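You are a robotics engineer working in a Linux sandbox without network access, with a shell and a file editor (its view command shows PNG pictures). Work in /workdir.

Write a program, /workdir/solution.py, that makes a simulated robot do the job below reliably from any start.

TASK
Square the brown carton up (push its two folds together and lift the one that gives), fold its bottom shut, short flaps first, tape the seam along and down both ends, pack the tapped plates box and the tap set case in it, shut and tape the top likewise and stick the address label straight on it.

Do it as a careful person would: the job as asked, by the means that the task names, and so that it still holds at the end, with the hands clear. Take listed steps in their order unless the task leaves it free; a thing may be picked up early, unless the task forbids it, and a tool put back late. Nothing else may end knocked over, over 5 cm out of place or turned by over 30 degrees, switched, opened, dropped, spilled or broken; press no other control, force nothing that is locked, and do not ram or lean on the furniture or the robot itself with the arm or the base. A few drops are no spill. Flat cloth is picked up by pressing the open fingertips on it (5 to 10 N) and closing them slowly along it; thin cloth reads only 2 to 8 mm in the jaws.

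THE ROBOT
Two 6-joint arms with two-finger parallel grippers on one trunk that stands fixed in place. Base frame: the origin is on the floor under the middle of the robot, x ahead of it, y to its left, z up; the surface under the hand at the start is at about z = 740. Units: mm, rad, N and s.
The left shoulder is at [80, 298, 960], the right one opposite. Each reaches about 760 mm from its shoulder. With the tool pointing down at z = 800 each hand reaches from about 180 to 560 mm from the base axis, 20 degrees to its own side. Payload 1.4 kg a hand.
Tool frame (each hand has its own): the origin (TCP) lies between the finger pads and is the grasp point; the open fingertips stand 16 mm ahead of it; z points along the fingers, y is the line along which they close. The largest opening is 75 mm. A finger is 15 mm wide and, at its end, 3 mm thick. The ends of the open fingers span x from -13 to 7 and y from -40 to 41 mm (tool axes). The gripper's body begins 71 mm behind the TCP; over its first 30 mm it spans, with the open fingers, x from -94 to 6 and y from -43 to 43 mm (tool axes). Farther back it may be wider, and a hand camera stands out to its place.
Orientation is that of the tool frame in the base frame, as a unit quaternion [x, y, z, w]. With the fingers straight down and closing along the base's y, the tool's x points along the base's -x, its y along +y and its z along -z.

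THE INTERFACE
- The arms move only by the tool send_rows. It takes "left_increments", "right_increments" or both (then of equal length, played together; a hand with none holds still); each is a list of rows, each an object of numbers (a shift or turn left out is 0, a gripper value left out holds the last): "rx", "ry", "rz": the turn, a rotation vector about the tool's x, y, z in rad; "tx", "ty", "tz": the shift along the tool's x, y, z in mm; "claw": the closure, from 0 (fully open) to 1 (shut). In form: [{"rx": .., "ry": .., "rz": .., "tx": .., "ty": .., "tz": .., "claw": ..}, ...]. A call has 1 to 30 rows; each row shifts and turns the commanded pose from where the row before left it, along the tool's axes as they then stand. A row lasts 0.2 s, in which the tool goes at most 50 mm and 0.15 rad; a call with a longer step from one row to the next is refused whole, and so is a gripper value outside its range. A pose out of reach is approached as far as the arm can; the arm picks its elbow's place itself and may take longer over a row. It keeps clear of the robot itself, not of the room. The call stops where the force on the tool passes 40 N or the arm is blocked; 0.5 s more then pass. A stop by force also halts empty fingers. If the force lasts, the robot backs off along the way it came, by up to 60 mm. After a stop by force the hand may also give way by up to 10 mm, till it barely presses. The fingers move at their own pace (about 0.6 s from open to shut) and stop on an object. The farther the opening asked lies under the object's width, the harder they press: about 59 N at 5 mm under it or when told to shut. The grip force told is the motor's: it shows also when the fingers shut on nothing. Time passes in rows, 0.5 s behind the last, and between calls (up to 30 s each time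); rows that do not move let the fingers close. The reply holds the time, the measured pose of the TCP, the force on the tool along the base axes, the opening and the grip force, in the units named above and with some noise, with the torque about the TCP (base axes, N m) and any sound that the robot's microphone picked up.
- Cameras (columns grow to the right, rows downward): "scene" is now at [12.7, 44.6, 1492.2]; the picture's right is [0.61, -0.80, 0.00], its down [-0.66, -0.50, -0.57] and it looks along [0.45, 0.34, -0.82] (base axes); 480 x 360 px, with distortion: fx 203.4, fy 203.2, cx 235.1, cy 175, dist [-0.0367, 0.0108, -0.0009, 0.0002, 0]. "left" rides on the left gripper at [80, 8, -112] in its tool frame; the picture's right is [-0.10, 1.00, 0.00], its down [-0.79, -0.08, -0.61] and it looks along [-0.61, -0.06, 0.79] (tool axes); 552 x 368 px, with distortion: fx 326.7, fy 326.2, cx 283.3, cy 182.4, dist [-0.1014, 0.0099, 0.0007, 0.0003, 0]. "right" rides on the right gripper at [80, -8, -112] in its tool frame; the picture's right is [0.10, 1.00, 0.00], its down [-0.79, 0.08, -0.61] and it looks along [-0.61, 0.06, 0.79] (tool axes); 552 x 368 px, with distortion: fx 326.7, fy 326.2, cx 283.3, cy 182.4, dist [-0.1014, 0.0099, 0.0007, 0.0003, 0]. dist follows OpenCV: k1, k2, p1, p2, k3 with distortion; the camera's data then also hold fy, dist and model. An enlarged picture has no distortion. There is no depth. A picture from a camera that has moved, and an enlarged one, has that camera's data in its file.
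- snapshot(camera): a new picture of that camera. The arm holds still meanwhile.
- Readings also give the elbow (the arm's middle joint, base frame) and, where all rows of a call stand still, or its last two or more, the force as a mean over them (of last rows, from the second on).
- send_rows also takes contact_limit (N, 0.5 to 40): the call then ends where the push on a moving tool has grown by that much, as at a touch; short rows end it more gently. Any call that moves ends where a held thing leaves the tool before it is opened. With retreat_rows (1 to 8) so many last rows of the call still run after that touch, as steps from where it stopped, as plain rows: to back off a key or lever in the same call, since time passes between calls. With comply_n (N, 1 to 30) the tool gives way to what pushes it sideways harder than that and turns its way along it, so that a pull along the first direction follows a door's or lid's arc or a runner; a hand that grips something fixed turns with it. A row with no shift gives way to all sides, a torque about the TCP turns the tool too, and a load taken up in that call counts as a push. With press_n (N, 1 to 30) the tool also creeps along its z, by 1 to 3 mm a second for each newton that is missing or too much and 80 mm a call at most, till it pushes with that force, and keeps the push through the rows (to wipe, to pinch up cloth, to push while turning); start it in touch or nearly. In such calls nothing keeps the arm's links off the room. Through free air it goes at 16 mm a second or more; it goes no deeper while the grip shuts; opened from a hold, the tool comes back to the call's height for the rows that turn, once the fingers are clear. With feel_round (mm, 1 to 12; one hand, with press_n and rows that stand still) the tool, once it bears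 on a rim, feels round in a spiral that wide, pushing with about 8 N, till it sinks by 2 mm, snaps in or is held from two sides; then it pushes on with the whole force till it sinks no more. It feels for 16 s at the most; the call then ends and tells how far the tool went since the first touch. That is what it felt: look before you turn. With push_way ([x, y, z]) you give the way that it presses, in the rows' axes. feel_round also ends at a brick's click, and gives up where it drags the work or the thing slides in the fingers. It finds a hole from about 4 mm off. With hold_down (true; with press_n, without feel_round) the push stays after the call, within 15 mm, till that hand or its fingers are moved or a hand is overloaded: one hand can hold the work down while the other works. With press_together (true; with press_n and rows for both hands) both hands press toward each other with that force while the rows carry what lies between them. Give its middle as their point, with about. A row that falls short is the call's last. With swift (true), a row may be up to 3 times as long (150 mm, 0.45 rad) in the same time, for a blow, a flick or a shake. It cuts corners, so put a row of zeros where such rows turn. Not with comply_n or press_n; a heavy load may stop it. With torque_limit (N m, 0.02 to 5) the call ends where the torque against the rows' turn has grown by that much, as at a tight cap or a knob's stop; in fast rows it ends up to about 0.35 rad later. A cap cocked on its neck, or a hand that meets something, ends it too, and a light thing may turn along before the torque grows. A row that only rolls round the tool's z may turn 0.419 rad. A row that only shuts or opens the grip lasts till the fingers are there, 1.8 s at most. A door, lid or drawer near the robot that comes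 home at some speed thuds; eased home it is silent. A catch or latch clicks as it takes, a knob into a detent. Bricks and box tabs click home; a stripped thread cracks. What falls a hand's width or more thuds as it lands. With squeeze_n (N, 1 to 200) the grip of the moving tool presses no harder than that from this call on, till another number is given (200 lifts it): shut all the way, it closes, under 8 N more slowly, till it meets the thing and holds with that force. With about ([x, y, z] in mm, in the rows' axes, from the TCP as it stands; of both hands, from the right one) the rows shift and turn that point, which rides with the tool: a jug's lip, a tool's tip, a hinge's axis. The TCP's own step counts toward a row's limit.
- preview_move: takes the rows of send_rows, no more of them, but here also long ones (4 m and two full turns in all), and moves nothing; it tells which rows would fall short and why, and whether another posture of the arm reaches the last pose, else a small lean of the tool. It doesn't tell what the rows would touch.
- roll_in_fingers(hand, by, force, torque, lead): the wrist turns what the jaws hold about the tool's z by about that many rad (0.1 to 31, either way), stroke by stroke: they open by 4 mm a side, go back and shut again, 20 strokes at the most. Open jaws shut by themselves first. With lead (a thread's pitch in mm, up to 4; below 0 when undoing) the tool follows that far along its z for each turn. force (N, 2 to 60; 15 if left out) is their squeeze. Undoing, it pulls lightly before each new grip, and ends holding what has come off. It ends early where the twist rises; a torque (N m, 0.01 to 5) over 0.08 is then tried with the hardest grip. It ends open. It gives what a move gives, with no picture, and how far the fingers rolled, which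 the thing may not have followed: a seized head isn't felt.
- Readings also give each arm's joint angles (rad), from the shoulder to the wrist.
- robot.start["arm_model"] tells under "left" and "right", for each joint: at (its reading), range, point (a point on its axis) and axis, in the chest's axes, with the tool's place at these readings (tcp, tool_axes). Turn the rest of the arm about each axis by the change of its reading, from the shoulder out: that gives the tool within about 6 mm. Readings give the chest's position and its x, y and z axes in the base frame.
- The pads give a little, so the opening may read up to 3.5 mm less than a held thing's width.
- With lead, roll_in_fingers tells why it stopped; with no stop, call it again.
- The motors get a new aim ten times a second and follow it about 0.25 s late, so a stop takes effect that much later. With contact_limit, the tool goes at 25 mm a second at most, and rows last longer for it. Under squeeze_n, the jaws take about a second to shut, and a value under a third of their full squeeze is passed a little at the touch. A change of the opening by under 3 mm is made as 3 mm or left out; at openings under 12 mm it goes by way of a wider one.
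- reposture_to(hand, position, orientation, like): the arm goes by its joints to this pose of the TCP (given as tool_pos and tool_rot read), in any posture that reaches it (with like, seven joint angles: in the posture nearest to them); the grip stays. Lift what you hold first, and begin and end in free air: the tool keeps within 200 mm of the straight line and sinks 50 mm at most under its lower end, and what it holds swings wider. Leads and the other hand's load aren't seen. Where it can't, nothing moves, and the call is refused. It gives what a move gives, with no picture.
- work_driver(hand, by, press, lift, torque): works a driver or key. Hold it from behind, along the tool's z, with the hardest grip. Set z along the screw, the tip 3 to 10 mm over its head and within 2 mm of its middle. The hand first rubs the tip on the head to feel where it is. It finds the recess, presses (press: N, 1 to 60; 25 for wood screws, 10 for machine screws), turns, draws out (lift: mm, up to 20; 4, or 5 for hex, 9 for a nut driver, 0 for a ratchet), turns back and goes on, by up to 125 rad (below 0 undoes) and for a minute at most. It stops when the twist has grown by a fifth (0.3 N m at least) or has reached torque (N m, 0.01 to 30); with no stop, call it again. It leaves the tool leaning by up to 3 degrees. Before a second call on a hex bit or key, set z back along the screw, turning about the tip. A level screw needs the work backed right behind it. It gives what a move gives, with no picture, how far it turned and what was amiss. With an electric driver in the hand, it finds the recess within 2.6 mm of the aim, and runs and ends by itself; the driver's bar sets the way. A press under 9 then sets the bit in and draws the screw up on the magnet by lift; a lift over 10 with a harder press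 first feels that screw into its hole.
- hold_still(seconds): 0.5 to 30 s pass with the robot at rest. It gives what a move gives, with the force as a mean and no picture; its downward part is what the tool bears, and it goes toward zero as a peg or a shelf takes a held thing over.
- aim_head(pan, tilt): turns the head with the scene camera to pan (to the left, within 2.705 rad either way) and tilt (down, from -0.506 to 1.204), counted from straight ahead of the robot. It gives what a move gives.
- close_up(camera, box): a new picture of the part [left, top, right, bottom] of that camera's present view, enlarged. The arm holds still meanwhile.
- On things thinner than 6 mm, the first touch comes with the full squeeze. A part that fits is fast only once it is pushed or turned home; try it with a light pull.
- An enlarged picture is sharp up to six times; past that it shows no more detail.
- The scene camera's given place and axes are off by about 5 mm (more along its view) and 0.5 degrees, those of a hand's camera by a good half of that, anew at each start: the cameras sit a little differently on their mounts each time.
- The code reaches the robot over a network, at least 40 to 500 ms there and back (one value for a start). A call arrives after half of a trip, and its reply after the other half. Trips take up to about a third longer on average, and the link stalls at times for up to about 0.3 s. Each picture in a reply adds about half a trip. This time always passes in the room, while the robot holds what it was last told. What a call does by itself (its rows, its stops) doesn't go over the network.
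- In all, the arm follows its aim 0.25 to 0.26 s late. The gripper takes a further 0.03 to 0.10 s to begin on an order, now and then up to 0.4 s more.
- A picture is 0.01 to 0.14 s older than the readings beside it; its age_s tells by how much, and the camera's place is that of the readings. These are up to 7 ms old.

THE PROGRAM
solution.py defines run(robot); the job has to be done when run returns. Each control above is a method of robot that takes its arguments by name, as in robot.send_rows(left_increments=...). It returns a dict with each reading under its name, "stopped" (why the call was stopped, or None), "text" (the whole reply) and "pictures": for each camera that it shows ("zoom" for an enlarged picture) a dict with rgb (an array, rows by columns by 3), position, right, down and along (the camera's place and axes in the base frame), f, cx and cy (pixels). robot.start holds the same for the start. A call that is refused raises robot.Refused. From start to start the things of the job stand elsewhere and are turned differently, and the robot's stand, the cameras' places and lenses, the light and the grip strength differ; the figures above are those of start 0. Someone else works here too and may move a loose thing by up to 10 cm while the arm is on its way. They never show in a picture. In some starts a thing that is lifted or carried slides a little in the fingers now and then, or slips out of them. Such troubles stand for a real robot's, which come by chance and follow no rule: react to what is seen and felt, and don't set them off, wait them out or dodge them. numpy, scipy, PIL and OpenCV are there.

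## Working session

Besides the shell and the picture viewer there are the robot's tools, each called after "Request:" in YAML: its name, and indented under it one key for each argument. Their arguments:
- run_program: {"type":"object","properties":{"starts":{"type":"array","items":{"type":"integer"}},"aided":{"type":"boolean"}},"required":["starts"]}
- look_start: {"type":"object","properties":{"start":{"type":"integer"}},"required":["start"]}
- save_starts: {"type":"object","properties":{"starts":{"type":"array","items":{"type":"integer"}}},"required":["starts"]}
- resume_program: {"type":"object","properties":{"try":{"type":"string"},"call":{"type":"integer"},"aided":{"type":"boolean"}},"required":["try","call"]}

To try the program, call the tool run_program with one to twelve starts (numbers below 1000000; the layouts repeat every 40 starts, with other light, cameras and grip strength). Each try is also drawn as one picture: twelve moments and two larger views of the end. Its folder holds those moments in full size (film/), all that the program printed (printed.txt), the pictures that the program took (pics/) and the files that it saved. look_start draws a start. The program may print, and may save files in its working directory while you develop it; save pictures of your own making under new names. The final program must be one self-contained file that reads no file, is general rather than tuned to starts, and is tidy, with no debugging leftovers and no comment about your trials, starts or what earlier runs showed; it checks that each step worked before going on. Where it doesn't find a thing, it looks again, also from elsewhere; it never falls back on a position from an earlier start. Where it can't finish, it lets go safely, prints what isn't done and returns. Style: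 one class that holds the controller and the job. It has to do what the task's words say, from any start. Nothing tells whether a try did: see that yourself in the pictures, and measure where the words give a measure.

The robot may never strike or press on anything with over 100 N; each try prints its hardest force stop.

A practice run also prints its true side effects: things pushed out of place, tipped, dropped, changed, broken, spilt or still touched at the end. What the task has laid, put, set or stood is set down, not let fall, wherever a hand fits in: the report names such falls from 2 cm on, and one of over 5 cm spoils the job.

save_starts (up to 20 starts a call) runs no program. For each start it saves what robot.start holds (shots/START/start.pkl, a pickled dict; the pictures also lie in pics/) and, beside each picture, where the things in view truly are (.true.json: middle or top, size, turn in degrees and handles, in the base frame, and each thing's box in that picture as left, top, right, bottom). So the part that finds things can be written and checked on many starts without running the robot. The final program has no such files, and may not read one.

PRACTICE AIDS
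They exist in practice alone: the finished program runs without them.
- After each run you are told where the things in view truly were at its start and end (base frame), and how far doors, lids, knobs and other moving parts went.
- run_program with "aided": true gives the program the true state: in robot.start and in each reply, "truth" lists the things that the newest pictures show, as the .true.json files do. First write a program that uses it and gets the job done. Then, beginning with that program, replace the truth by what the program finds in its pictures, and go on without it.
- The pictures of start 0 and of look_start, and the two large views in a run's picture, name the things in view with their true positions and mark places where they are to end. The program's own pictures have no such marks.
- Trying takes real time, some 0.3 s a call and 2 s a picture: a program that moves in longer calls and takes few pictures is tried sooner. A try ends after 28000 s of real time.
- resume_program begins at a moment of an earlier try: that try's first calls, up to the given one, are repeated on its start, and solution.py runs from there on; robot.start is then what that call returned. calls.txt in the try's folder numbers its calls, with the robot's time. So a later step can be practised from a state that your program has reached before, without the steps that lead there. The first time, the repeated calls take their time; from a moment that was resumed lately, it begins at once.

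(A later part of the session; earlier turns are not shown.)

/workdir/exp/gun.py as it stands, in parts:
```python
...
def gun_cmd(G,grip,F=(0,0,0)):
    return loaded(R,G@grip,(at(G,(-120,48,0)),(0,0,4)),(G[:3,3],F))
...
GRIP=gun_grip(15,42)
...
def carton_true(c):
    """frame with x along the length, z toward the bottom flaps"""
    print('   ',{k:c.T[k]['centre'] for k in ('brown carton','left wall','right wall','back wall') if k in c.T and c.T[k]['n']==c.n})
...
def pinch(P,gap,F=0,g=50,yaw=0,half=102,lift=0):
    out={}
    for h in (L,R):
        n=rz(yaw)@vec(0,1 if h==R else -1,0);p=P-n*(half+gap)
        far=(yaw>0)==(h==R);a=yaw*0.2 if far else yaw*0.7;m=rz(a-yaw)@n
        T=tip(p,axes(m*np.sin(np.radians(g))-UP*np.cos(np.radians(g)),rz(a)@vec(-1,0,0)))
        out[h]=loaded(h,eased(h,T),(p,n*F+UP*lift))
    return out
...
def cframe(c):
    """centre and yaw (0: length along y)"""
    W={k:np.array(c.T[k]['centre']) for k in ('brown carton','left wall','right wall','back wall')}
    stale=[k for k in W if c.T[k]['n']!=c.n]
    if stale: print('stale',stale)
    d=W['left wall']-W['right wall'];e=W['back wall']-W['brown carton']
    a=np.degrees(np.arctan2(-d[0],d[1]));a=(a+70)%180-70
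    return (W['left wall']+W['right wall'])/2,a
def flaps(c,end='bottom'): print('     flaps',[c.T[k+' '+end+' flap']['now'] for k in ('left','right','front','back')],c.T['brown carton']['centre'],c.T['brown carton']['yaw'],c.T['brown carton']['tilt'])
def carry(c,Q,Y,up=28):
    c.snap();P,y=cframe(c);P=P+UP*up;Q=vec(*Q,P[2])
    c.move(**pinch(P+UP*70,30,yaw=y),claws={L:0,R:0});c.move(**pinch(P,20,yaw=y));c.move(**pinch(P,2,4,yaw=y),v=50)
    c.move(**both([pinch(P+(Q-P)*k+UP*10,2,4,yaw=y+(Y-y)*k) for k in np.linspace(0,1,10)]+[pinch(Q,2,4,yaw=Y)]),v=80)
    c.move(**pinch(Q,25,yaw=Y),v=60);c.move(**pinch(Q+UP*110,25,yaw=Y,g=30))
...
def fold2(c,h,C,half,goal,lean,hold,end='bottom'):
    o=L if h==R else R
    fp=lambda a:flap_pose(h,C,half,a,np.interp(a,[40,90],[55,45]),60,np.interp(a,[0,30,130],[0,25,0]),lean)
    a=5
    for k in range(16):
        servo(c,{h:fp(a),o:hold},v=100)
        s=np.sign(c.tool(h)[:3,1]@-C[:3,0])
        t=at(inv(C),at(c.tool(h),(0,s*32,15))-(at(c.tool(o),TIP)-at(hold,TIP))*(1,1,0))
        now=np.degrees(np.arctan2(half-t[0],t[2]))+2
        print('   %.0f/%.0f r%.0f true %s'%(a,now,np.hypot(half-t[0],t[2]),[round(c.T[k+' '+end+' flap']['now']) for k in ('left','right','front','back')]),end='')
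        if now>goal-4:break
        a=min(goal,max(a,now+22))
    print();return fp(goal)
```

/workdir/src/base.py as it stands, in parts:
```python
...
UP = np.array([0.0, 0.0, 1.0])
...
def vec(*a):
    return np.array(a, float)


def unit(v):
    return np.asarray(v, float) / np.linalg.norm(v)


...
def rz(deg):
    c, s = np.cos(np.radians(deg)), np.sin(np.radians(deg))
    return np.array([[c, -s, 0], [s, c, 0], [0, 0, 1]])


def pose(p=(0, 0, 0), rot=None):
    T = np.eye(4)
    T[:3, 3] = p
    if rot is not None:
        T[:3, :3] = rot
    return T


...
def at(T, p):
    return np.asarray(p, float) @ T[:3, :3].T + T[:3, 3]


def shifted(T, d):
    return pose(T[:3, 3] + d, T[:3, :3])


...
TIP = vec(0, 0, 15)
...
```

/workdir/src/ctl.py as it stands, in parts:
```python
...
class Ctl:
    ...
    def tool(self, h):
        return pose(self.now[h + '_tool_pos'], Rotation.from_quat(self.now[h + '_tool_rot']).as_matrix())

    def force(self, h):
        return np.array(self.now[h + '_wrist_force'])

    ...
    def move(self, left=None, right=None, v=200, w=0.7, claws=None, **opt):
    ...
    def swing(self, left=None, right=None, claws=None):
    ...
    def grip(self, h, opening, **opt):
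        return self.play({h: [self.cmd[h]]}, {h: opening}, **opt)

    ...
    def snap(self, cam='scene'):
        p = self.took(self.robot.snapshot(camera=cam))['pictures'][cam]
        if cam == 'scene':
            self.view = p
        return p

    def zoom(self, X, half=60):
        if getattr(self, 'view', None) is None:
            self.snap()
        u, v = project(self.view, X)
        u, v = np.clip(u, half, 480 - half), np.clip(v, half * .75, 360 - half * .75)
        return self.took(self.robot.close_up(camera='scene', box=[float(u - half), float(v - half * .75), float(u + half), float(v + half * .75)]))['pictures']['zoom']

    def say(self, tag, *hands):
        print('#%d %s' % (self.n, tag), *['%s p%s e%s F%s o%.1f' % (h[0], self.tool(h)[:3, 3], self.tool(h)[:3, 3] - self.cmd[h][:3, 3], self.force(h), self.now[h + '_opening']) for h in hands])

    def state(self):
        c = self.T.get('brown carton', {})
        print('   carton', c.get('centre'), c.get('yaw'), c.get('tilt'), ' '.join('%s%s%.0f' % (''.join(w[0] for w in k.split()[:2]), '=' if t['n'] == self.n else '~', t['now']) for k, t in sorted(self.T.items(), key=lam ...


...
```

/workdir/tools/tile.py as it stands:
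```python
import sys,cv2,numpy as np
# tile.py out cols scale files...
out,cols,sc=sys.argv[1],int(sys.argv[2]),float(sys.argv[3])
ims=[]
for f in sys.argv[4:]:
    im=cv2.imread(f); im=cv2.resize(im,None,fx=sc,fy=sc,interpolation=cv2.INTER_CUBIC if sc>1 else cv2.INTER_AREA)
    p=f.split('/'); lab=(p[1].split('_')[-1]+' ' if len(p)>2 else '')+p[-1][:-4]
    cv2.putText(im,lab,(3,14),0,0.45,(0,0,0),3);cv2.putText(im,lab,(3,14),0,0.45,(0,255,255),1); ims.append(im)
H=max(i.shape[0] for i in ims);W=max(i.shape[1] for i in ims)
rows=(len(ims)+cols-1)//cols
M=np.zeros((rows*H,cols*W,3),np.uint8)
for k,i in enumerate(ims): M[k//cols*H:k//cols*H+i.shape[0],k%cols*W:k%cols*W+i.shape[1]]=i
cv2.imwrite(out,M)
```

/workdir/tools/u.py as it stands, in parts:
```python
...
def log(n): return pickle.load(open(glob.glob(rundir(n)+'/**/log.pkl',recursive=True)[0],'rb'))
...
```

```bash
cd /workdir && ls runs/030_start19 runs/030_start19/film runs/030_start19/pics; cat shots/19/pics/*scene*.true.json | python3 -c "
import json,sys
for t in json.load(sys.stdin): print(t)
" | cut -c1-400
```

```text
runs/030_start19:
calls.txt
film
film.png
log.pkl
pics
printed.txt
solution.py

runs/030_start19/film:
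00_311s.png
01_311s.png
02_312s.png
03_312s.png
04_312s.png
05_312s.png
06_329s.png
07_329s.png
08_329s.png
09_329s.png
10_343s.png
11_343s.png

runs/030_start19/pics:
215_zoom.json
215_zoom.png
216_scene.json
216_scene.png
221_left.json
221_left.png
224_left.json
224_left.png
231_left.json
231_left.png
233_left.json
233_left.png
235_zoom.json
235_zoom.png
time_s
things
```

View /workdir/runs/030_start19/film.png

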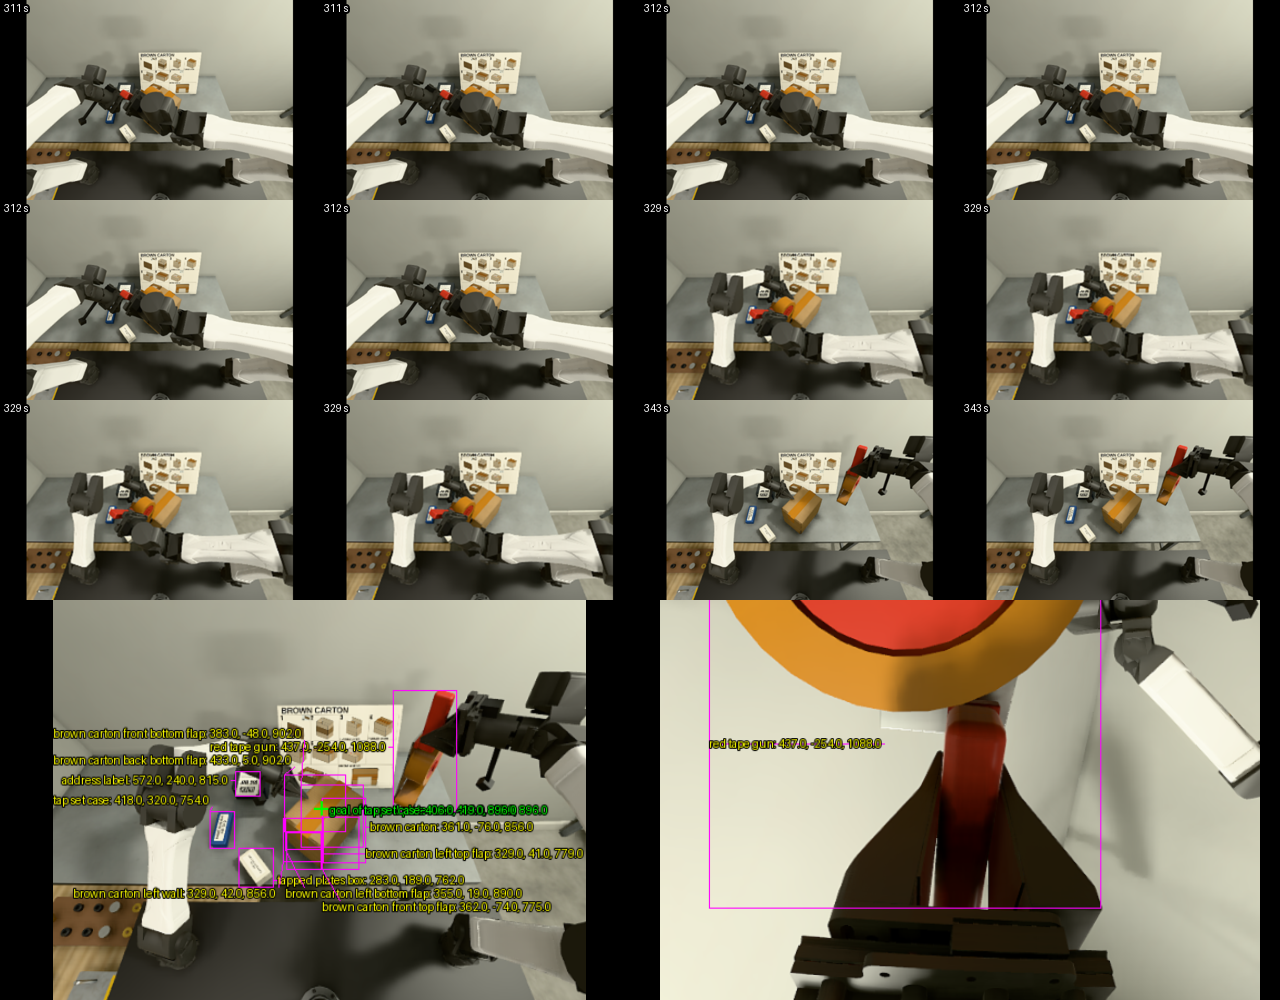

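```bash
cd /workdir && cat shots/19/pics/*scene*.true.json | python3 -c "
import json,sys
for t in json.load(sys.stdin)['things']: print(t)
" | cut -c1-400; tail -30 runs/030_start19/printed.txt
```

```text
{'name': 'brown carton', 'centre': [412.0, -10.0, 742.0], 'size': [200.0, 91.0, 4.0], 'yaw': -90.0, 'tilt': 0, 'foot_top_z': [740.0, 743.0]}
{'name': 'tapped plates box', 'centre': [283.0, 189.0, 762.0], 'size': [100.0, 52.0, 45.0], 'yaw': 40.0, 'tilt': 0, 'foot_top_z': [740.0, 785.0], 'box': [188, 189, 215, 223]}
{'name': 'brown carton inside', 'top': [372.0, -10.0, 813.0], 'size': [188.0, 128.0], 'yaw': -90.0}
{'name': 'tap set case', 'centre': [418.0, 320.0, 754.0], 'size': [125.0, 50.0, 28.0], 'yaw': 0.0, 'tilt': 0, 'foot_top_z': [740.0, 768.0], 'box': [166, 154, 188, 185]}
{'name': 'address label', 'centre': [572.0, 240.0, 815.0], 'size': [76.0, 114.0, 0.0], 'yaw': -90.0, 'tilt': 0, 'foot_top_z': [814.0, 816.0], 'box': [192, 120, 217, 143]}
{'name': 'brown carton front bottom flap', 'centre': [331.0, -10.0, 742.0], 'handles': [[303.0, 22.0, 742.0]], 'moves': 'turns', 'axis': [0.0, 1.0, 0.0], 'pivot': [366.0, -10.0, 742.0], 'now': 0.0, 'shut_open': [90.0, 0.0], 'box': [231, 196, 286, 218]}
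{'name': 'brown carton back bottom flap', 'centre': [331.0, -150.0, 751.0], 'handles': [[303.0, -182.0, 751.0]], 'moves': 'turns', 'axis': [0.0, -1.0, 0.0], 'pivot': [366.0, -150.0, 751.0], 'now': 0.0, 'shut_open': [90.0, 0.0], 'box': [270, 195, 327, 224]}
{'name': 'brown carton left bottom flap', 'centre': [335.0, 20.0, 748.0], 'handles': [[307.0, -2.0, 749.0]], 'moves': 'turns', 'axis': [0.0, -1.0, 0.03], 'pivot': [370.0, 20.0, 748.0], 'now': 0.0, 'shut_open': [90.0, 0.0], 'box': [231, 190, 270, 213]}
{'name': 'brown carton left wall', 'centre': [412.0, 20.0, 748.0], 'moves': 'turns', 'axis': [-1.0, 0.0, 0.0], 'pivot': [412.0, -50.0, 749.0], 'now': 2.0, 'shut_open': [90.0, 0.0], 'box': [233, 171, 273, 195]}
{'name': 'brown carton back wall', 'centre': [412.0, -150.0, 751.0], 'moves': 'turns', 'axis': [-1.0, 0.0, 0.0], 'pivot': [412.0, -250.0, 749.0], 'now': 178.0, 'shut_open': [90.0, 0.0], 'box': [271, 180, 327, 205]}
{'name': 'brown carton left top flap', 'centre': [489.0, 20.0, 748.0], 'handles': [[517.0, 20.0, 748.0]], 'moves': 'turns', 'axis': [0.0, 1.0, -0.03], 'pivot': [454.0, 20.0, 748.0], 'now': 0.0, 'shut_open': [90.0, 0.0], 'box': [239, 155, 273, 175]}
{'name': 'brown carton front top flap', 'centre': [493.0, -10.0, 742.0], 'handles': [[521.0, -10.0, 742.0]], 'moves': 'turns', 'axis': [0.0, -1.0, 0.0], 'pivot': [458.0, -10.0, 742.0], 'now': 0.0, 'shut_open': [90.0, 0.0]}
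{'name': 'brown carton back top flap', 'centre': [493.0, -150.0, 751.0], 'handles': [[521.0, -150.0, 751.0]], 'moves': 'turns', 'axis': [0.0, 1.0, 0.0], 'pivot': [458.0, -150.0, 751.0], 'now': 0.0, 'shut_open': [90.0, 0.0], 'box': [314, 165, 326, 182]}
{'name': 'label feeder', 'centre': [598.0, 240.0, 777.0], 'size': [120.0, 118.0, 75.0], 'yaw': -90.0, 'tilt': 0, 'foot_top_z': [740.0, 815.0], 'box': [191, 116, 225, 148]}
{'name': 'red tape gun', 'centre': [451.0, -376.0, 769.0], 'size': [307.0, 125.0, 58.0], 'yaw': 10.0, 'tilt': 0, 'foot_top_z': [740.0, 798.0], 'handles': [[362.0, -409.0, 769.0]], 'box': [341, 166, 387, 229]}
{'name': 'thick washer', 'centre': [103.0, 501.0, 774.0], 'size': [24.0, 24.0, 4.0], 'yaw': 0.0, 'tilt': 0, 'foot_top_z': [772.0, 776.0], 'box': [90, 236, 97, 243]}
#3 L l p[437.   44.5 919.5] e[-2.7 -8.1 31.6] F[-0.2  3.7 15. ] o0.0
#4 over s 131.0 e 3.9 z -6.2 a 64.9 Fd -0.1 Fz -3.2 [0.11, 0.18, -0.01] [359.0, -71.0, 856.0]
#5 wall s 121.8 e 6.0 z -6.9 a 65.5 Fd 3.3 Fz -4.3 [0.46, 0.61, -0.07] [359.0, -72.0, 856.0]
  #7  ['heard: snap, rip, snap']
#7 down s 121.9 e 13.6 z -21.1 a 65.7 Fd 3.0 Fz -0.2 [0.2, 0.53, -0.05] [359.0, -72.0, 856.0]
#8 down s 119.0 e 34.3 z -23.1 a 64.7 Fd 6.5 Fz 5.6 [0.17, 0.74, -0.1] [359.0, -72.0, 856.0]
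  #10  ['heard: rip, snap']
#10 tilt s 117.8 e 28.1 z -30.7 a 57.2 Fd 5.4 Fz 1.7 [0.49, 0.44, 0.12] [361.0, -75.0, 856.0]
  #11  ['heard: rip, snap']
#11 tilt s 118.1 e 23.3 z -34.4 a 51.5 Fd 2.7 Fz -0.5 [0.63, 0.07, 0.31] [361.0, -76.0, 856.0]
  #12  ['heard: rip']
#12 tilt s 118.7 e 8.1 z -52.5 a 47.2 Fd 3.4 Fz -3.6 [0.69, 0.74, 0.1] [361.0, -76.0, 856.0]
#13 tilt s 118.8 e 7.2 z -54.5 a 42.3 Fd 6.1 Fz -3.8 [0.61, 0.78, -0.08] [361.0, -76.0, 856.0]
#14 off s 152.0 e 6.0 z -55.2 a 55.0 Fd 0.7 Fz -4.1 [0.21, 0.18, -0.02] [361.0, -76.0, 856.0]
  #16  ['heard: snap']
#16 up s 150.0 e 6.4 z 59.8 a 64.7 Fd 0.3 Fz -4.6 [0.19, 0.14, 0.02] [361.0, -76.0, 856.0]
```

```bash
cd /workdir && cat > exp/e15.py <<'E'
def experiment(c):
    c.move(left=shifted(c.tool(L),vec(-30,120,80)))
    roll=vec(487,-363,769);G2=pose(roll,rz(-80))@pose((104,-57,0))
    c.swing(right=gun_cmd(shifted(G2,UP*100),GRIP));c.move(right=G2@GRIP,v=60);c.grip(R,60);c.move(right=shifted(G2@GRIP,UP*120))
    c.snap();P,y=cframe(c)
    c.swing(**pinch(P+UP*110,40,yaw=y),claws={L:0,R:0})
    carry(c,(400,-20),0)
    c.snap();P,y=cframe(c);print(P,y)
    P=P+rz(y)@vec(-28,0,-61)
    c.move(**pinch(P+UP*60,30,yaw=y));c.move(**pinch(P,25,yaw=y));c.move(**pinch(P,2,4,yaw=y),v=50);c.say('sq',L,R);c.state()
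    for k in range(1,9):
        c.move(**pinch(P+UP*14*k,2,4,yaw=y),v=40);flaps(c,'top')
    c.zoom(P+UP*50,90)
    for z in (885,870,860,850,845):
        P[2]=z;c.move(**pinch(P,2,4,yaw=y),v=30);flaps(c,'top')
    c.move(**pinch(P,30,yaw=y),v=30);c.state();carton_true(c);c.move(**pinch(P+UP*110,40,yaw=y,g=30));c.zoom(P,90)
E
./mk -r 30 -1 exp/gun.py exp/e15.py
```

```text
resume 030_start19 187
```

Request:
resume_program:
  try: "030_start19"
  call: 187
  aided: true

```text
start 19: the program crashed; ended at 375 s after 19 calls; force stops 0; side effects: carton left top is still touched; carton right top is still touched; picture: runs/031_start19/film.png
truly, at the start (base frame, mm): brown carton middle [412.0, -10.0, 742.0], turned -90.0 degrees; tapped plates box middle [283.0, 189.0, 762.0], turned 40.0 degrees; brown carton inside top [372.0, -10.0, 813.0], turned -90.0 degrees; tap set case middle [418.0, 320.0, 754.0], turned 0.0 degrees; address label middle [572.0, 240.0, 815.0], turned -90.0 degrees; brown carton front bottom flap middle [331.0, -10.0, 742.0], turned to 0.0 degrees (shut 90.0, open 0.0); brown carton back bottom flap middle [331.0, -150.0, 751.0], turned to 0.0 degrees (shut 90.0, open 0.0); brown carton left bottom flap middle [335.0, 20.0, 748.0], turned to 0.0 degrees (shut 90.0, open 0.0); brown carton left wall middle [412.0, 20.0, 748.0], turned to 2.0 degrees (shut 90.0, open 0.0); brown carton back wall middle [412.0, -150.0, 751.0], turned to 178.0 degrees (shut 90.0, open 0.0); brown carton left top flap middle [489.0, 20.0, 748.0], turned to 0.0 degrees (shut 90.0, open 0.0); brown carton front top flap middle [493.0, -10.0, 742.0], turned to 0.0 degrees (shut 90.0, open 0.0); brown carton back top flap middle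 [493.0, -150.0, 751.0], turned to 0.0 degrees (shut 90.0, open 0.0); label feeder middle [598.0, 240.0, 777.0], turned -90.0 degrees; red tape gun middle [451.0, -376.0, 769.0], turned 10.0 degrees; thick washer middle [103.0, 501.0, 774.0], turned 0.0 degrees
truly, at the end (base frame, mm): brown carton middle [333.0, -15.0, 874.0], turned -90.0 degrees; tapped plates box middle [283.0, 189.0, 762.0], turned 40.0 degrees; brown carton inside top [409.0, -14.0, 904.0], turned -90.0 degrees; tap set case middle [418.0, 320.0, 754.0], turned 0.0 degrees; address label middle [572.0, 240.0, 815.0], turned -90.0 degrees; brown carton left top flap middle [394.0, 80.0, 788.0], turned to 5.8 degrees (shut 90.0, open 0.0); brown carton right top flap middle [395.0, -118.0, 789.0], turned to 3.6 degrees (shut 90.0, open 0.0); brown carton right wall middle [405.0, -120.0, 866.0], turned to 87.3 degrees (shut 90.0, open 0.0); brown carton left wall middle [404.0, 84.0, 864.0], turned to 87.3 degrees (shut 90.0, open 0.0); brown carton right bottom flap middle [410.0, -84.0, 900.0], turned to 100.6 degrees (shut 90.0, open 0.0); brown carton left bottom flap middle [406.0, 50.0, 898.0], turned to 103.5 degrees (shut 90.0, open 0.0); brown carton front top flap middle [324.0, -16.0, 793.0], turned to 1.2 degrees (shut 90.0, open 0.0); brown carton front bottom flap middle [374.0, -15.0, 914.0], turned to 90.7 degrees (shut 90.0, open 0.0); brown carton back top flap middle [465.0, -21.0, 776.0], turned to 0.7 degrees (shut 90.0, open 0.0); brown carton back wall middle [475.0, -21.0, 856.0], turned to 92.7 degrees (shut 90.0, open 0.0); brown carton back bottom flap middle [446.0, -21.0, 906.0], turned to 90.6 degrees (shut 90.0, open 0.0)
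truly, parts that move: brown carton front bottom flap turns from 90 (shut) to 0 (open) degrees: 0 at the start, 0 to 90.7 on the way, 90.7 at the end; brown carton back bottom flap turns from 90 (shut) to 0 (open) degrees: 0 at the start, 0 to 90.6 on the way, 90.6 at the end; brown carton left bottom flap turns from 90 (shut) to 0 (open) degrees: 0 at the start, 0 to 104.6 on the way, 103.5 at the end; brown carton left wall turns from 90 (shut) to 0 (open) degrees: 2 at the start, 2 to 87.3 on the way, 87.3 at the end; brown carton back wall turns from 90 (shut) to 0 (open) degrees: 178 at the start, 92.7 to 178 on the way, 92.7 at the end; brown carton left top flap turns from 90 (shut) to 0 (open) degrees: 0 at the start, 0 to 5.8 on the way, 5.8 at the end; brown carton front top flap turns from 90 (shut) to 0 (open) degrees: 0 at the start, 0 to 2.6 on the way, 1.2 at the end; brown carton back top flap turns from 90 (shut) to 0 (open) degrees: 0 at the start, -2.5 to 0.9 on the way, 0.7 at the end
[396. -19. 856.] 0.0
#18 sq l p[368.5  95.9 804.7] e[ 0.7  4.5 -4.8] F[-1.4  3.5  1.8] o0.0 r p[ 367.7 -131.3  806.6] e[ 0.2 -2.1 -3. ] F[ 1.6 -3.5 -0.3] o0.0
   carton [325.0, -16.0, 856.0] -89.0 90 bb=91 fb=91 lb=104 rb=101 bt=1 ft=1 lt=6 bw=93 lw=87 rw=87
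Traceback (most recent call last):
  File "solution.py", line 294, in run
    experiment(c)
    ~~~~~~~~~~^^^
  File "solution.py", line 436, in experiment
    c.move(**pinch(P+UP*14*k,2,4,yaw=y),v=40);flaps(c,'top')
                                              ~~~~~^^^^^^^^^
  File "solution.py", line 363, in flaps
    def flaps(c,end='bottom'): print('     flaps',[c.T[k+' '+end+' flap']['now'] for k in ('left','right','front','back')],c.T['brown carton']['centre'],c.T['brown carton']['yaw'],c.T['brown carton']['tilt'])
                                                   ~~~^^^^^^^^^^^^^^^^^^^
KeyError: 'right top flap'
```

```bash
cd /workdir && sed -i "s/\[c.T\[k+' '+end+' flap'\]\['now'\] for k in ('left','right','front','back')\],c.T/[c.T.get(k+' '+end+' flap',{}).get('now') for k in ('left','right','front','back')],c.T/; s/round(c.T\[k+' '+end+' flap'\]\['now'\])/round(c.T.get(k+' '+end+' flap',{'now':-99})['now'])/" exp/gun.py && ./mk -r 30 -1 exp/gun.py exp/e15.py
```

```text
resume 030_start19 187
```

Request:
resume_program:
  try: "030_start19"
  call: 187
  aided: true

```text
start 19: the program ran to its end; ended at 394 s after 35 calls; force stops 0; side effects: none; picture: runs/032_start19/film.png
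truly, at the start (base frame, mm): brown carton middle [412.0, -10.0, 742.0], turned -90.0 degrees; tapped plates box middle [283.0, 189.0, 762.0], turned 40.0 degrees; brown carton inside top [372.0, -10.0, 813.0], turned -90.0 degrees; tap set case middle [418.0, 320.0, 754.0], turned 0.0 degrees; address label middle [572.0, 240.0, 815.0], turned -90.0 degrees; brown carton front bottom flap middle [331.0, -10.0, 742.0], turned to 0.0 degrees (shut 90.0, open 0.0); brown carton back bottom flap middle [331.0, -150.0, 751.0], turned to 0.0 degrees (shut 90.0, open 0.0); brown carton left bottom flap middle [335.0, 20.0, 748.0], turned to 0.0 degrees (shut 90.0, open 0.0); brown carton left wall middle [412.0, 20.0, 748.0], turned to 2.0 degrees (shut 90.0, open 0.0); brown carton back wall middle [412.0, -150.0, 751.0], turned to 178.0 degrees (shut 90.0, open 0.0); brown carton left top flap middle [489.0, 20.0, 748.0], turned to 0.0 degrees (shut 90.0, open 0.0); brown carton front top flap middle [493.0, -10.0, 742.0], turned to 0.0 degrees (shut 90.0, open 0.0); brown carton back top flap middle [493.0, -150.0, 751.0], turned to 0.0 degrees (shut 90.0, open 0.0); label feeder middle [598.0, 240.0, 777.0], turned -90.0 degrees; red tape gun middle [451.0, -376.0, 769.0], turned 10.0 degrees; thick washer middle [103.0, 501.0, 774.0], turned 0.0 degrees
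truly, at the end (base frame, mm): brown carton middle [454.0, -39.0, 885.0], turned -85.0 degrees; tapped plates box middle [283.0, 189.0, 762.0], turned 40.0 degrees; tap set case middle [418.0, 320.0, 754.0], turned 0.0 degrees; address label middle [572.0, 240.0, 815.0], turned -90.0 degrees; brown carton front top flap middle [374.0, -46.0, 880.0], turned to 8.2 degrees (shut 90.0, open 0.0); brown carton right top flap middle [386.0, -150.0, 814.0], turned to 0.1 degrees (shut 90.0, open 0.0); brown carton left top flap middle [369.0, 52.0, 813.0], turned to 1.3 degrees (shut 90.0, open 0.0); brown carton right wall middle [463.0, -144.0, 814.0], turned to 87.4 degrees (shut 90.0, open 0.0); brown carton left wall middle [446.0, 59.0, 813.0], turned to 87.4 degrees (shut 90.0, open 0.0); brown carton right bottom flap middle [496.0, -106.0, 812.0], turned to 99.0 degrees (shut 90.0, open 0.0); brown carton left bottom flap middle [483.0, 27.0, 815.0], turned to 101.9 degrees (shut 90.0, open 0.0); brown carton front bottom flap middle [499.0, -36.0, 850.0], turned to 90.6 degrees (shut 90.0, open 0.0); brown carton back top flap middle [374.0, -52.0, 742.0], turned to 0.9 degrees (shut 90.0, open 0.0); brown carton back bottom flap middle [500.0, -42.0, 777.0], turned to 90.5 degrees (shut 90.0, open 0.0); brown carton back wall middle [455.0, -46.0, 742.0], turned to 92.6 degrees (shut 90.0, open 0.0); red tape gun middle [476.0, -318.0, 769.0], turned -79.0 degrees
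truly, parts that move: brown carton front bottom flap turns from 90 (shut) to 0 (open) degrees: 0 at the start, 0 to 90.7 on the way, 90.6 at the end; brown carton back bottom flap turns from 90 (shut) to 0 (open) degrees: 0 at the start, 0 to 90.6 on the way, 90.5 at the end; brown carton left bottom flap turns from 90 (shut) to 0 (open) degrees: 0 at the start, 0 to 103.6 on the way, 101.9 at the end; brown carton left wall turns from 90 (shut) to 0 (open) degrees: 2 at the start, 2 to 87.4 on the way, 87.4 at the end; brown carton back wall turns from 90 (shut) to 0 (open) degrees: 178 at the start, 92.6 to 178 on the way, 92.6 at the end; brown carton left top flap turns from 90 (shut) to 0 (open) degrees: 0 at the start, 0 to 5.8 on the way, 1.3 at the end; brown carton front top flap turns from 90 (shut) to 0 (open) degrees: 0 at the start, 0 to 23.5 on the way, 8.2 at the end; brown carton back top flap turns from 90 (shut) to 0 (open) degrees: 0 at the start, -2.4 to 5.7 on the way, 0.9 at the end
[396.  -19.5 856. ] 0.5644721753069604
#18 sq l p[367.2  94.8 805.2] e[ 0.4  4.2 -4.3] F[-0.2  3.9  1.3] o0.0 r p[ 368.4 -132.1  806.6] e[-0.1 -2.1 -3. ] F[-1.1 -3.6  0.6] o0.0
   carton [325.0, -17.0, 857.0] -89.0 90 bb=91 fb=91 lb=104 rb=101 bt=1 ft=1 lt=6 bw=93 lw=87 rw=87
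     flaps [5.8, None, 1.0, 0.6] [333.0, -16.0, 874.0] -89.0 97
     flaps [5.8, None, 1.0, 0.6] [344.0, -16.0, 893.0] -89.0 106
     flaps [5.8, None, 1.0, 0.6] [359.0, -15.0, 911.0] -89.0 117
     flaps [5.5, None, 1.0, 1.2] [442.0, -17.0, 896.0] -91.0 179
     flaps [3.9, None, 1.0, 1.1] [454.0, -15.0, 890.0] -88.0 174
     flaps [3.7, None, 1.0, 1.1] [461.0, -15.0, 891.0] -87.0 170
     flaps [3.7, None, 1.0, 1.1] [465.0, -18.0, 890.0] -89.0 172
     flaps [1.1, None, 1.0, 1.2] [450.0, -22.0, 885.0] -89.0 180
     flaps [1.1, 1.1, 1.1, 1.2] [447.0, -22.0, 886.0] -89.0 179
     flaps [2.5, 1.1, 5.1, 4.8] [440.0, -24.0, 889.0] -89.0 175
     flaps [2.3, 1.1, 8.9, 5.7] [438.0, -24.0, 889.0] -89.0 174
     flaps [0.6, 1.1, 18.0, 5.7] [439.0, -28.0, 889.0] -89.0 174
     flaps [1.9, 1.1, 18.0, 5.7] [439.0, -28.0, 889.0] -88.0 174
   carton [440.0, -51.0, 903.0] -88.0 170 bb=90 fb=91 lb=102 rb=99 bt=5 ft=24 lt=1 rt=1 bw=93 lw=87 rw=87
    {'brown carton': [440.0, -51.0, 903.0], 'left wall': [443.0, 57.0, 846.0], 'right wall': [450.0, -145.0, 817.0], 'back wall': [453.0, -36.0, 761.0]}
```

View /workdir/runs/032_start19/film.png

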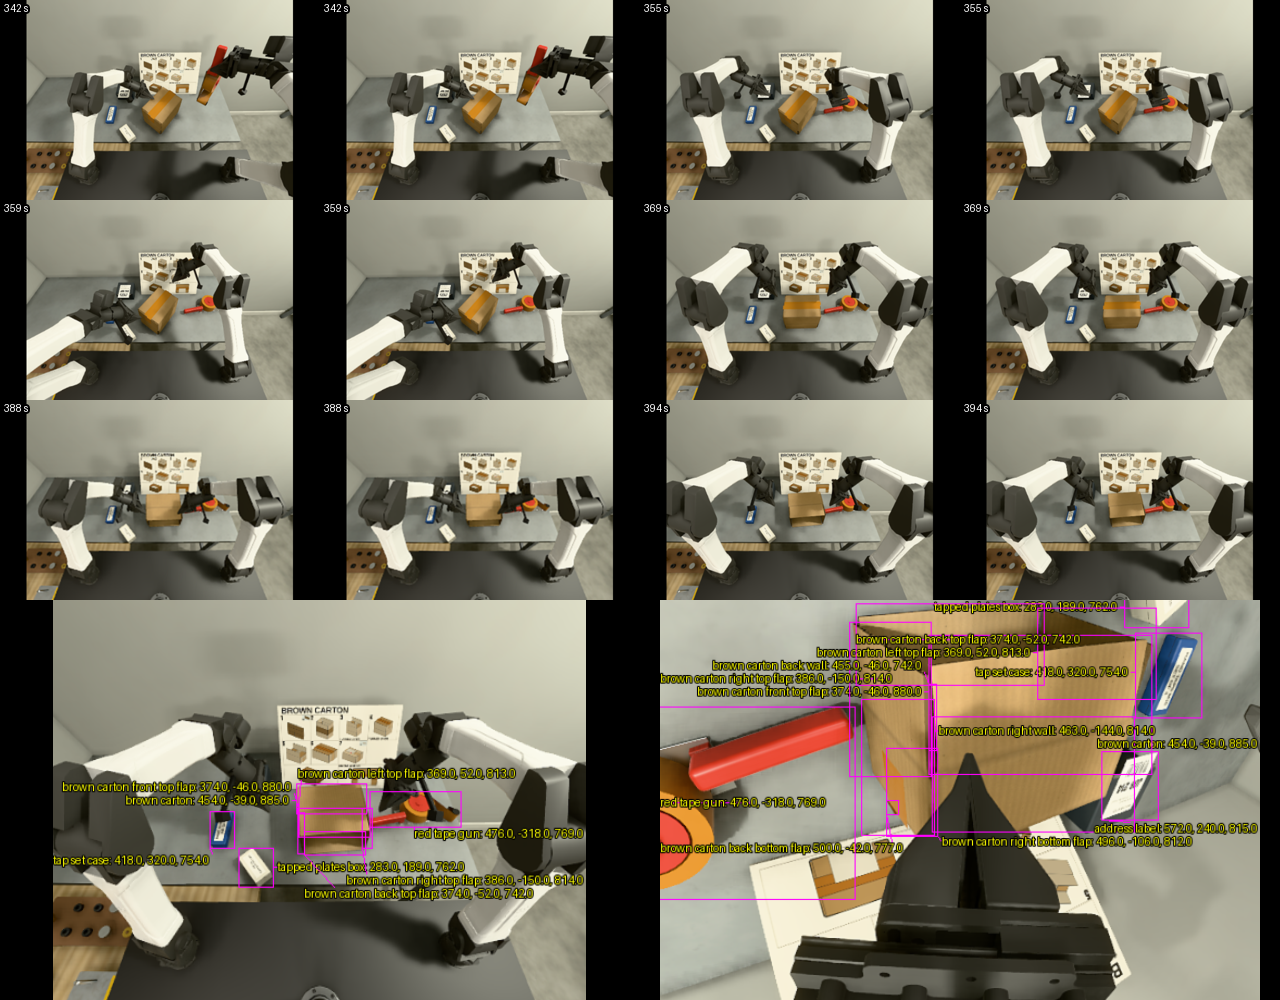

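```bash
cd /workdir && python3 - <<'E'
exec(open('tools/u.py').read())
for e in log(32):
    if 17<=e['n']<=28 and 'left_tool_pos' in e:
        T={t['name'].replace('brown carton ',''):t for t in e['truth']}
        w=T.get('left top flap');p=at(tool(e,L),TIP)
        s=''
        if w:
            a=np.array(w['axis']);u=unit(np.array(w['centre'])-w['pivot']);d=p-w['pivot'];s=vec(d@a,d@u,d@np.cross(a,u))
        print(e['n'],e['time_s'],p,at(tool(e,R),TIP),'onflap',s,e['left_wrist_force'],e['right_wrist_force'],e.get('heard'))
print()
for e in log(14):
    if 'left_tool_pos' in e:
        T={t['name'].replace('brown carton ',''):t for t in e['truth']}
        w=T.get('left top flap');p=at(tool(e,L),TIP)
        s=''
        if w:
            a=np.array(w['axis']);u=unit(np.array(w['centre'])-w['pivot']);d=p-w['pivot'];s=vec(d@a,d@u,d@np.cross(a,u))
        print(e['n'],e['time_s'],p,at(tool(e,R),TIP),'onflap',s,e['left_wrist_force'],e['right_wrist_force'],e.get('heard'))
E
```

```text
17 371.5 [368.  108.6 794. ] [ 370.8 -145.9  795.9] onflap [ 28.1  21.  -25.5] [-0.4, 0.5, 0.4] [0.8, -1.5, 0.1] None
18 372.9 [367.3  83.2 795.7] [ 368.3 -120.5  797.1] onflap [26.7 19.2 -1.6] [-0.2, 3.9, 1.3] [-1.1, -3.6, 0.6] None
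19 374.1 [367.2  83.1 808.4] [ 369.1 -120.3  809.9] onflap [27.8 18.5 -1.3] [-0.7, 2.7, -0.8] [1.3, -3.8, -1.6] None
20 375.3 [366.9  82.9 822.4] [ 369.  -120.6  823.7] onflap [29.2 18.4 -1.1] [-1.2, 2.7, -1.3] [0.0, -3.3, 0.2] None
21 376.4 [367.3  83.3 836.6] [ 368.  -120.1  836.7] onflap [30.2 19.6 -1.2] [0.0, 3.8, -0.3] [1.0, -3.0, -0.7] None
22 377.6 [367.9  83.2 850.8] [ 367.7 -120.5  850.7] onflap [25.5 33.6 -2.9] [-1.6, 2.1, 0.4] [-1.7, -1.2, 0.0] None
23 378.8 [367.6  82.6 864. ] [ 368.5 -120.2  864.2] onflap [37.7 36.5 -3.3] [-0.9, 1.9, -0.7] [0.5, -2.3, -1.2] None
24 380.0 [367.4  82.  878.1] [ 367.8 -120.7  879.8] onflap [44.1 44.6 -3.3] [-0.6, 2.1, -1.1] [-0.7, -0.2, -0.2] None
25 381.2 [368.3  81.5 892.8] [ 367.1 -119.7  894.1] onflap [60.9 53.5 -3. ] [0.2, 1.6, 0.0] [-0.1, -1.7, 0.1] None
26 382.4 [368.3  80.4 908.2] [ 366.9 -119.   907.3] onflap [95.5 38.6 -0.7] [1.3, -0.1, -0.5] [-1.2, -0.1, 0.3] None
28 384.4 [367.8  80.1 889.3] [ 366.9 -117.1  890.7] onflap [77.3 38.1 -1.3] [0.5, 1.4, 0.5] [-0.1, -0.4, 1.1] None

0 100.2 [396.2  91.9 749.2] [ 397.2 -197.4  828.8] onflap [ 64.8 -51.8  -0.9] [-0.3, 6.2, 7.5] [-0.2, 0.5, 0.5] None
1 101.6 [396.6 110.3 841.9] [ 397.9 -197.1  877. ] onflap [-28.5 -52.4 -16.6] [0.3, -0.4, -0.4] [-0.4, -0.8, -0.6] None
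2 103.3 [374.2 117.3 831.7] [ 374.8 -145.9  832.9] onflap [-18.5 -75.2 -22.6] [0.4, -0.2, -0.1] [1.2, 0.0, -0.3] None
3 104.9 [373.9  90.6 811.4] [ 373.5 -118.4  811.8] onflap [  2.6 -74.2  -2.5] [-0.3, 0.2, 0.0] [0.9, -0.8, -0.4] None
4 105.9 [373.8  89.6 811.9] [ 374.  -117.5  811.7] onflap [  2.2 -74.3   1.5] [-0.2, 5.3, -0.4] [-0.1, -3.6, 0.1] None
5 107.1 [373.3  89.7 826.9] [ 374.6 -117.4  825.6] onflap [  0.7 -75.   -0.6] [-1.1, 5.0, -0.5] [-0.3, -4.8, -1.5] None
6 108.3 [373.2  89.4 842.3] [ 374.5 -117.5  842.6] onflap [  0.5 -75.3   1.8] [-0.3, 4.4, -1.0] [0.3, -3.6, -0.7] None
7 109.4 [373.4  89.8 857.7] [ 374.3 -117.9  858.3] onflap [ -0.3 -76.8  -1.7] [-0.2, 3.6, -0.6] [-0.1, -3.4, -0.7] None
8 110.6 [372.6  89.6 873.5] [ 374.4 -117.5  874. ] onflap [  0.4 -77.6  -1.5] [0.2, 3.0, -1.1] [1.0, -3.5, -1.3] None
9 111.8 [372.2  89.7 890.4] [ 374.2 -117.5  889.7] onflap [  0.3 -79.5   0.8] [0.0, 3.8, -0.7] [1.0, -3.9, -1.1] None
10 113.0 [372.9  89.7 905.7] [ 373.4 -118.1  906.3] onflap [  1.3 -81.6   1.2] [-0.1, 4.2, -0.5] [1.3, -2.9, 0.0] None
11 114.2 [373.5  89.3 922.7] [ 374.4 -118.2  921.7] onflap [  7.7 -87.    1.2] [-0.1, 2.6, -1.2] [-0.5, -3.2, -0.9] None
14 117.3 [372.6  91.8 885. ] [ 373.1 -113.6  899.2] onflap [  2.4 -70.1   0.2] [-0.6, 7.5, 2.1] [0.2, -12.4, 12.3] None
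15 119.3 [373.6 116.2 885.3] [ 372.9 -144.4  886.5] onflap [  0.9 -71.  -23.2] [0.1, -0.7, -0.5] [-0.9, 0.0, 0.0] None
```

```bash
cd /workdir && cat > exp/e16.py <<'E'
def experiment(c):
    c.snap();P0,y=cframe(c);print(P0,y)
    P=P0+rz(y)@vec(0,0,25)
    c.move(**pinch(P+UP*90,30,yaw=y));c.move(**pinch(P,25,yaw=y));c.move(**pinch(P,2,6,yaw=y),v=50)
    for k in range(6):
        c.move(**pinch(P-UP*4*k,2,6,yaw=y),v=20);print(k,at(c.tool(L),TIP),at(c.tool(R),TIP),c.force(L),c.force(R))
    c.move(**pinch(P,15,yaw=y),v=50)
    P=P0+rz(y)@vec(-30,0,-15)
    c.move(**pinch(P,15,yaw=y));c.move(**pinch(P,2,6,yaw=y),v=50)
    for k in range(1,7):
        c.move(**pinch(P+UP*8*k,2,6,yaw=y),v=40);flaps(c,'top')
    c.zoom(P+UP*50,90)
    for z in (835,825,817):
        P[2]=z;c.move(**pinch(P,2,6,yaw=y),v=30);flaps(c,'top')
    c.move(**pinch(P,30,yaw=y),v=30);c.state();carton_true(c);c.move(**pinch(P+UP*130,40,yaw=y,g=30));c.zoom(P,90)
E
./mk -r 32 -1 exp/gun.py exp/e16.py
```

```text
resume 032_start19 222
```

Request:
resume_program:
  try: "032_start19"
  call: 222
  aided: true

```text
start 19: the program ran to its end; ended at 425 s after 26 calls; force stops 0; side effects: none; picture: runs/033_start19/film.png
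truly, at the start (base frame, mm): brown carton middle [412.0, -10.0, 742.0], turned -90.0 degrees; tapped plates box middle [283.0, 189.0, 762.0], turned 40.0 degrees; brown carton inside top [372.0, -10.0, 813.0], turned -90.0 degrees; tap set case middle [418.0, 320.0, 754.0], turned 0.0 degrees; address label middle [572.0, 240.0, 815.0], turned -90.0 degrees; brown carton front bottom flap middle [331.0, -10.0, 742.0], turned to 0.0 degrees (shut 90.0, open 0.0); brown carton back bottom flap middle [331.0, -150.0, 751.0], turned to 0.0 degrees (shut 90.0, open 0.0); brown carton left bottom flap middle [335.0, 20.0, 748.0], turned to 0.0 degrees (shut 90.0, open 0.0); brown carton left wall middle [412.0, 20.0, 748.0], turned to 2.0 degrees (shut 90.0, open 0.0); brown carton back wall middle [412.0, -150.0, 751.0], turned to 178.0 degrees (shut 90.0, open 0.0); brown carton left top flap middle [489.0, 20.0, 748.0], turned to 0.0 degrees (shut 90.0, open 0.0); brown carton front top flap middle [493.0, -10.0, 742.0], turned to 0.0 degrees (shut 90.0, open 0.0); brown carton back top flap middle [493.0, -150.0, 751.0], turned to 0.0 degrees (shut 90.0, open 0.0); label feeder middle [598.0, 240.0, 777.0], turned -90.0 degrees; red tape gun middle [451.0, -376.0, 769.0], turned 10.0 degrees; thick washer middle [103.0, 501.0, 774.0], turned 0.0 degrees
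truly, at the end (base frame, mm): brown carton middle [566.0, -25.0, 787.0], turned -83.0 degrees; tapped plates box middle [283.0, 189.0, 762.0], turned 40.0 degrees; tap set case middle [418.0, 320.0, 754.0], turned 0.0 degrees; address label middle [572.0, 240.0, 815.0], turned -90.0 degrees; brown carton left top flap middle [483.0, 64.0, 865.0], turned to 1.2 degrees (shut 90.0, open 0.0); brown carton right top flap middle [507.0, -138.0, 865.0], turned to 0.1 degrees (shut 90.0, open 0.0); brown carton back top flap middle [424.0, -48.0, 869.0], turned to 1.0 degrees (shut 90.0, open 0.0); brown carton left wall middle [483.0, 64.0, 787.0], turned to 87.4 degrees (shut 90.0, open 0.0); brown carton right wall middle [507.0, -138.0, 787.0], turned to 87.4 degrees (shut 90.0, open 0.0); brown carton front top flap middle [561.0, -26.0, 868.0], turned to 7.9 degrees (shut 90.0, open 0.0); brown carton back wall middle [424.0, -48.0, 787.0], turned to 92.6 degrees (shut 90.0, open 0.0); brown carton left bottom flap middle [488.0, 30.0, 752.0], turned to 100.3 degrees (shut 90.0, open 0.0); brown carton right bottom flap middle [501.0, -103.0, 750.0], turned to 97.4 degrees (shut 90.0, open 0.0); red tape gun middle [476.0, -318.0, 769.0], turned -79.0 degrees; brown carton back bottom flap middle [459.0, -44.0, 742.0], turned to 90.5 degrees (shut 90.0, open 0.0); brown carton front bottom flap middle [530.0, -29.0, 742.0], turned to 90.6 degrees (shut 90.0, open 0.0)
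truly, parts that move: brown carton front bottom flap turns from 90 (shut) to 0 (open) degrees: 0 at the start, 0 to 90.7 on the way, 90.6 at the end; brown carton back bottom flap turns from 90 (shut) to 0 (open) degrees: 0 at the start, 0 to 90.6 on the way, 90.5 at the end; brown carton left bottom flap turns from 90 (shut) to 0 (open) degrees: 0 at the start, 0 to 103.6 on the way, 100.3 at the end; brown carton left wall turns from 90 (shut) to 0 (open) degrees: 2 at the start, 2 to 87.4 on the way, 87.4 at the end; brown carton back wall turns from 90 (shut) to 0 (open) degrees: 178 at the start, 92.6 to 178 on the way, 92.6 at the end; brown carton left top flap turns from 90 (shut) to 0 (open) degrees: 0 at the start, 0 to 5.8 on the way, 1.2 at the end; brown carton front top flap turns from 90 (shut) to 0 (open) degrees: 0 at the start, 0 to 23.5 on the way, 7.9 at the end; brown carton back top flap turns from 90 (shut) to 0 (open) degrees: 0 at the start, -2.4 to 5.7 on the way, 1 at the end
[454.5 -42.5 813.5] 4.786999120950014
0 [445.4  60.7 839.5] [ 459.8 -143.6  840.6] [-0.8  7.8  1.3] [ 1.  -8.7  1.9]
1 [445.3  60.5 835.3] [ 460.1 -143.8  837.4] [-1.6  9.   2.4] [-0.4 -8.7  2.1]
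2 [445.6  60.8 831.5] [ 460.  -143.7  832.2] [-0.4  6.9  1.8] [-0.3 -8.3  1.8]
3 [445.3  60.7 828. ] [ 460.3 -144.3  828.4] [-0.1  8.   2.4] [-1.4 -8.1  2.3]
4 [445.9  60.5 823.4] [ 459.9 -144.3  824.9] [-1.1  6.2  2.7] [ 1.1 -7.1  1.4]
5 [445.6  60.7 819.5] [ 459.9 -144.2  820.1] [0.  6.7 0.8] [ 1.2 -7.7  1.6]
     flaps [1.3, 0.1, 8.2, 0.9] [455.0, -37.0, 887.0] -87.0 178
     flaps [1.3, 0.1, 8.2, 0.9] [462.0, -36.0, 892.0] -87.0 174
     flaps [1.3, 0.1, 8.2, 0.9] [473.0, -36.0, 893.0] -87.0 167
     flaps [1.3, 0.1, 8.2, 0.9] [484.0, -36.0, 893.0] -87.0 158
     flaps [1.3, 0.1, 8.2, 0.9] [494.0, -36.0, 889.0] -88.0 149
     flaps [1.3, 0.1, 8.2, 0.9] [508.0, -37.0, 873.0] -88.0 132
     flaps [1.3, 0.1, 8.2, 0.9] [511.0, -38.0, 867.0] -89.0 129
     flaps [1.3, 0.1, 8.2, 0.9] [509.0, -38.0, 869.0] -89.0 130
     flaps [1.3, 0.1, 8.2, 0.9] [507.0, -38.0, 870.0] -89.0 131
   carton [566.0, -25.0, 787.0] -83.0 90 bb=90 fb=91 lb=100 rb=97 bt=1 ft~8 lt=1 rt=0 bw=93 lw=87 rw=87
    {'brown carton': [566.0, -25.0, 787.0], 'left wall': [483.0, 64.0, 787.0], 'right wall': [507.0, -138.0, 787.0], 'back wall': [424.0, -48.0, 787.0]}
```

```bash
cd /workdir && python3 - <<'E'
exec(open('tools/u.py').read())
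for e in log(33):
    if 11<=e['n']<=28 and 'left_tool_pos' in e:
        T={t['name'].replace('brown carton ',''):t for t in e['truth']}
        s=[]
        for h in (L,R):
          w=T.get(h+' top flap');p=at(tool(e,h),TIP)
          if w:
            a=np.array(w['axis']);u=unit(np.array(w['centre'])-w['pivot']);d=p-w['pivot'];s.append(vec(d@a,d@u,d@np.cross(a,u)))
        print(e['n'],e['time_s'],p,'onflap',*s,e['left_wrist_force'],e['right_wrist_force'],e.get('heard'))
E
ls runs/033_start19/pics; python3 tools/tile.py view/a.png 2 1 runs/033_start19/pics/*zoom.png
```

```text
11 407.1 [ 462.2 -157.2  837.2] onflap [ 22.5 -42.  -10.4] [-22.7 -43.6 -13.8] [0.0, 0.2, -0.7] [1.7, -0.5, 0.1] None
12 408.3 [ 432.5 -159.7  797.2] onflap [-14.4 -11.3 -14.8] [ 17.4 -13.7 -12.7] [0.2, -0.1, 0.0] [0.8, -0.4, 0.0] None
13 409.7 [ 429.8 -146.3  801. ] onflap [-13.1 -10.   -0.1] [ 13.  -12.8  -0.4] [-1.9, 9.3, 3.6] [2.9, -9.6, 2.3] None
14 410.9 [ 430.3 -145.8  804.7] onflap [-12.9 -10.6  -0.1] [ 11.9 -12.6  -0.9] [0.5, 6.6, -1.1] [0.2, -5.9, -1.1] None
15 412.1 [ 430.5 -145.7  812.7] onflap [-12.2  -9.5  -0.1] [ 12.1 -12.9  -0.3] [1.1, 6.9, -1.8] [0.7, -7.3, -0.7] None
16 413.4 [ 429.7 -146.1  821.3] onflap [-11.5  -8.9  -0.2] [ 11.4 -11.5  -0.6] [0.2, 6.7, -2.3] [1.0, -6.8, -0.6] None
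17 414.5 [ 430.1 -146.3  828.7] onflap [-11.7  -8.   -0.8] [ 11.2 -10.6  -2.1] [-0.7, 6.2, -1.4] [-0.7, -5.2, -0.9] None
18 415.7 [ 429.7 -145.8  835.9] onflap [-13.3  -5.6  -1. ] [ 10.4 -10.2  -1.4] [0.9, 7.2, -0.5] [-0.4, -7.5, 0.3] None
19 416.9 [ 429.3 -145.6  844.1] onflap [-13.8  -3.3  -1.4] [ 9.3 -9.  -0.9] [-0.2, 8.5, -1.9] [-0.1, -7.6, 0.1] None
21 418.5 [ 429.9 -146.3  835.8] onflap [-20.  -10.4  -0.7] [ 13.1 -12.7  -0.5] [-1.0, 6.2, 1.8] [-0.2, -6.1, 1.2] None
22 419.7 [ 428.7 -146.6  825. ] onflap [-25.8 -17.8  -1. ] [ 19.9 -21.2  -0.4] [-0.4, 7.6, 0.0] [-1.5, -7.1, 2.6] None
23 420.9 [ 428.4 -146.6  817.5] onflap [-29.9 -24.1  -0.5] [ 23.9 -28.   -0.2] [-0.3, 6.4, 1.7] [0.8, -7.6, 0.7] None
24 423.1 [ 433.5 -173.2  817.7] onflap [-65.  -12.8 -32.4] [ 78.4 -11.3 -23.1] [0.4, -0.4, -1.2] [-0.8, -0.6, -0.6] None
25 424.7 [ 434.  -184.3  945.2] onflap [-65.4 114.6 -42.2] [ 79.7 116.2 -34.1] [-0.2, -0.3, 0.1] [-1.9, -0.2, 0.0] None
275_zoom.json
275_zoom.png
276_scene.json
276_scene.png
296_zoom.json
296_zoom.png
302_zoom.json
302_zoom.png
```

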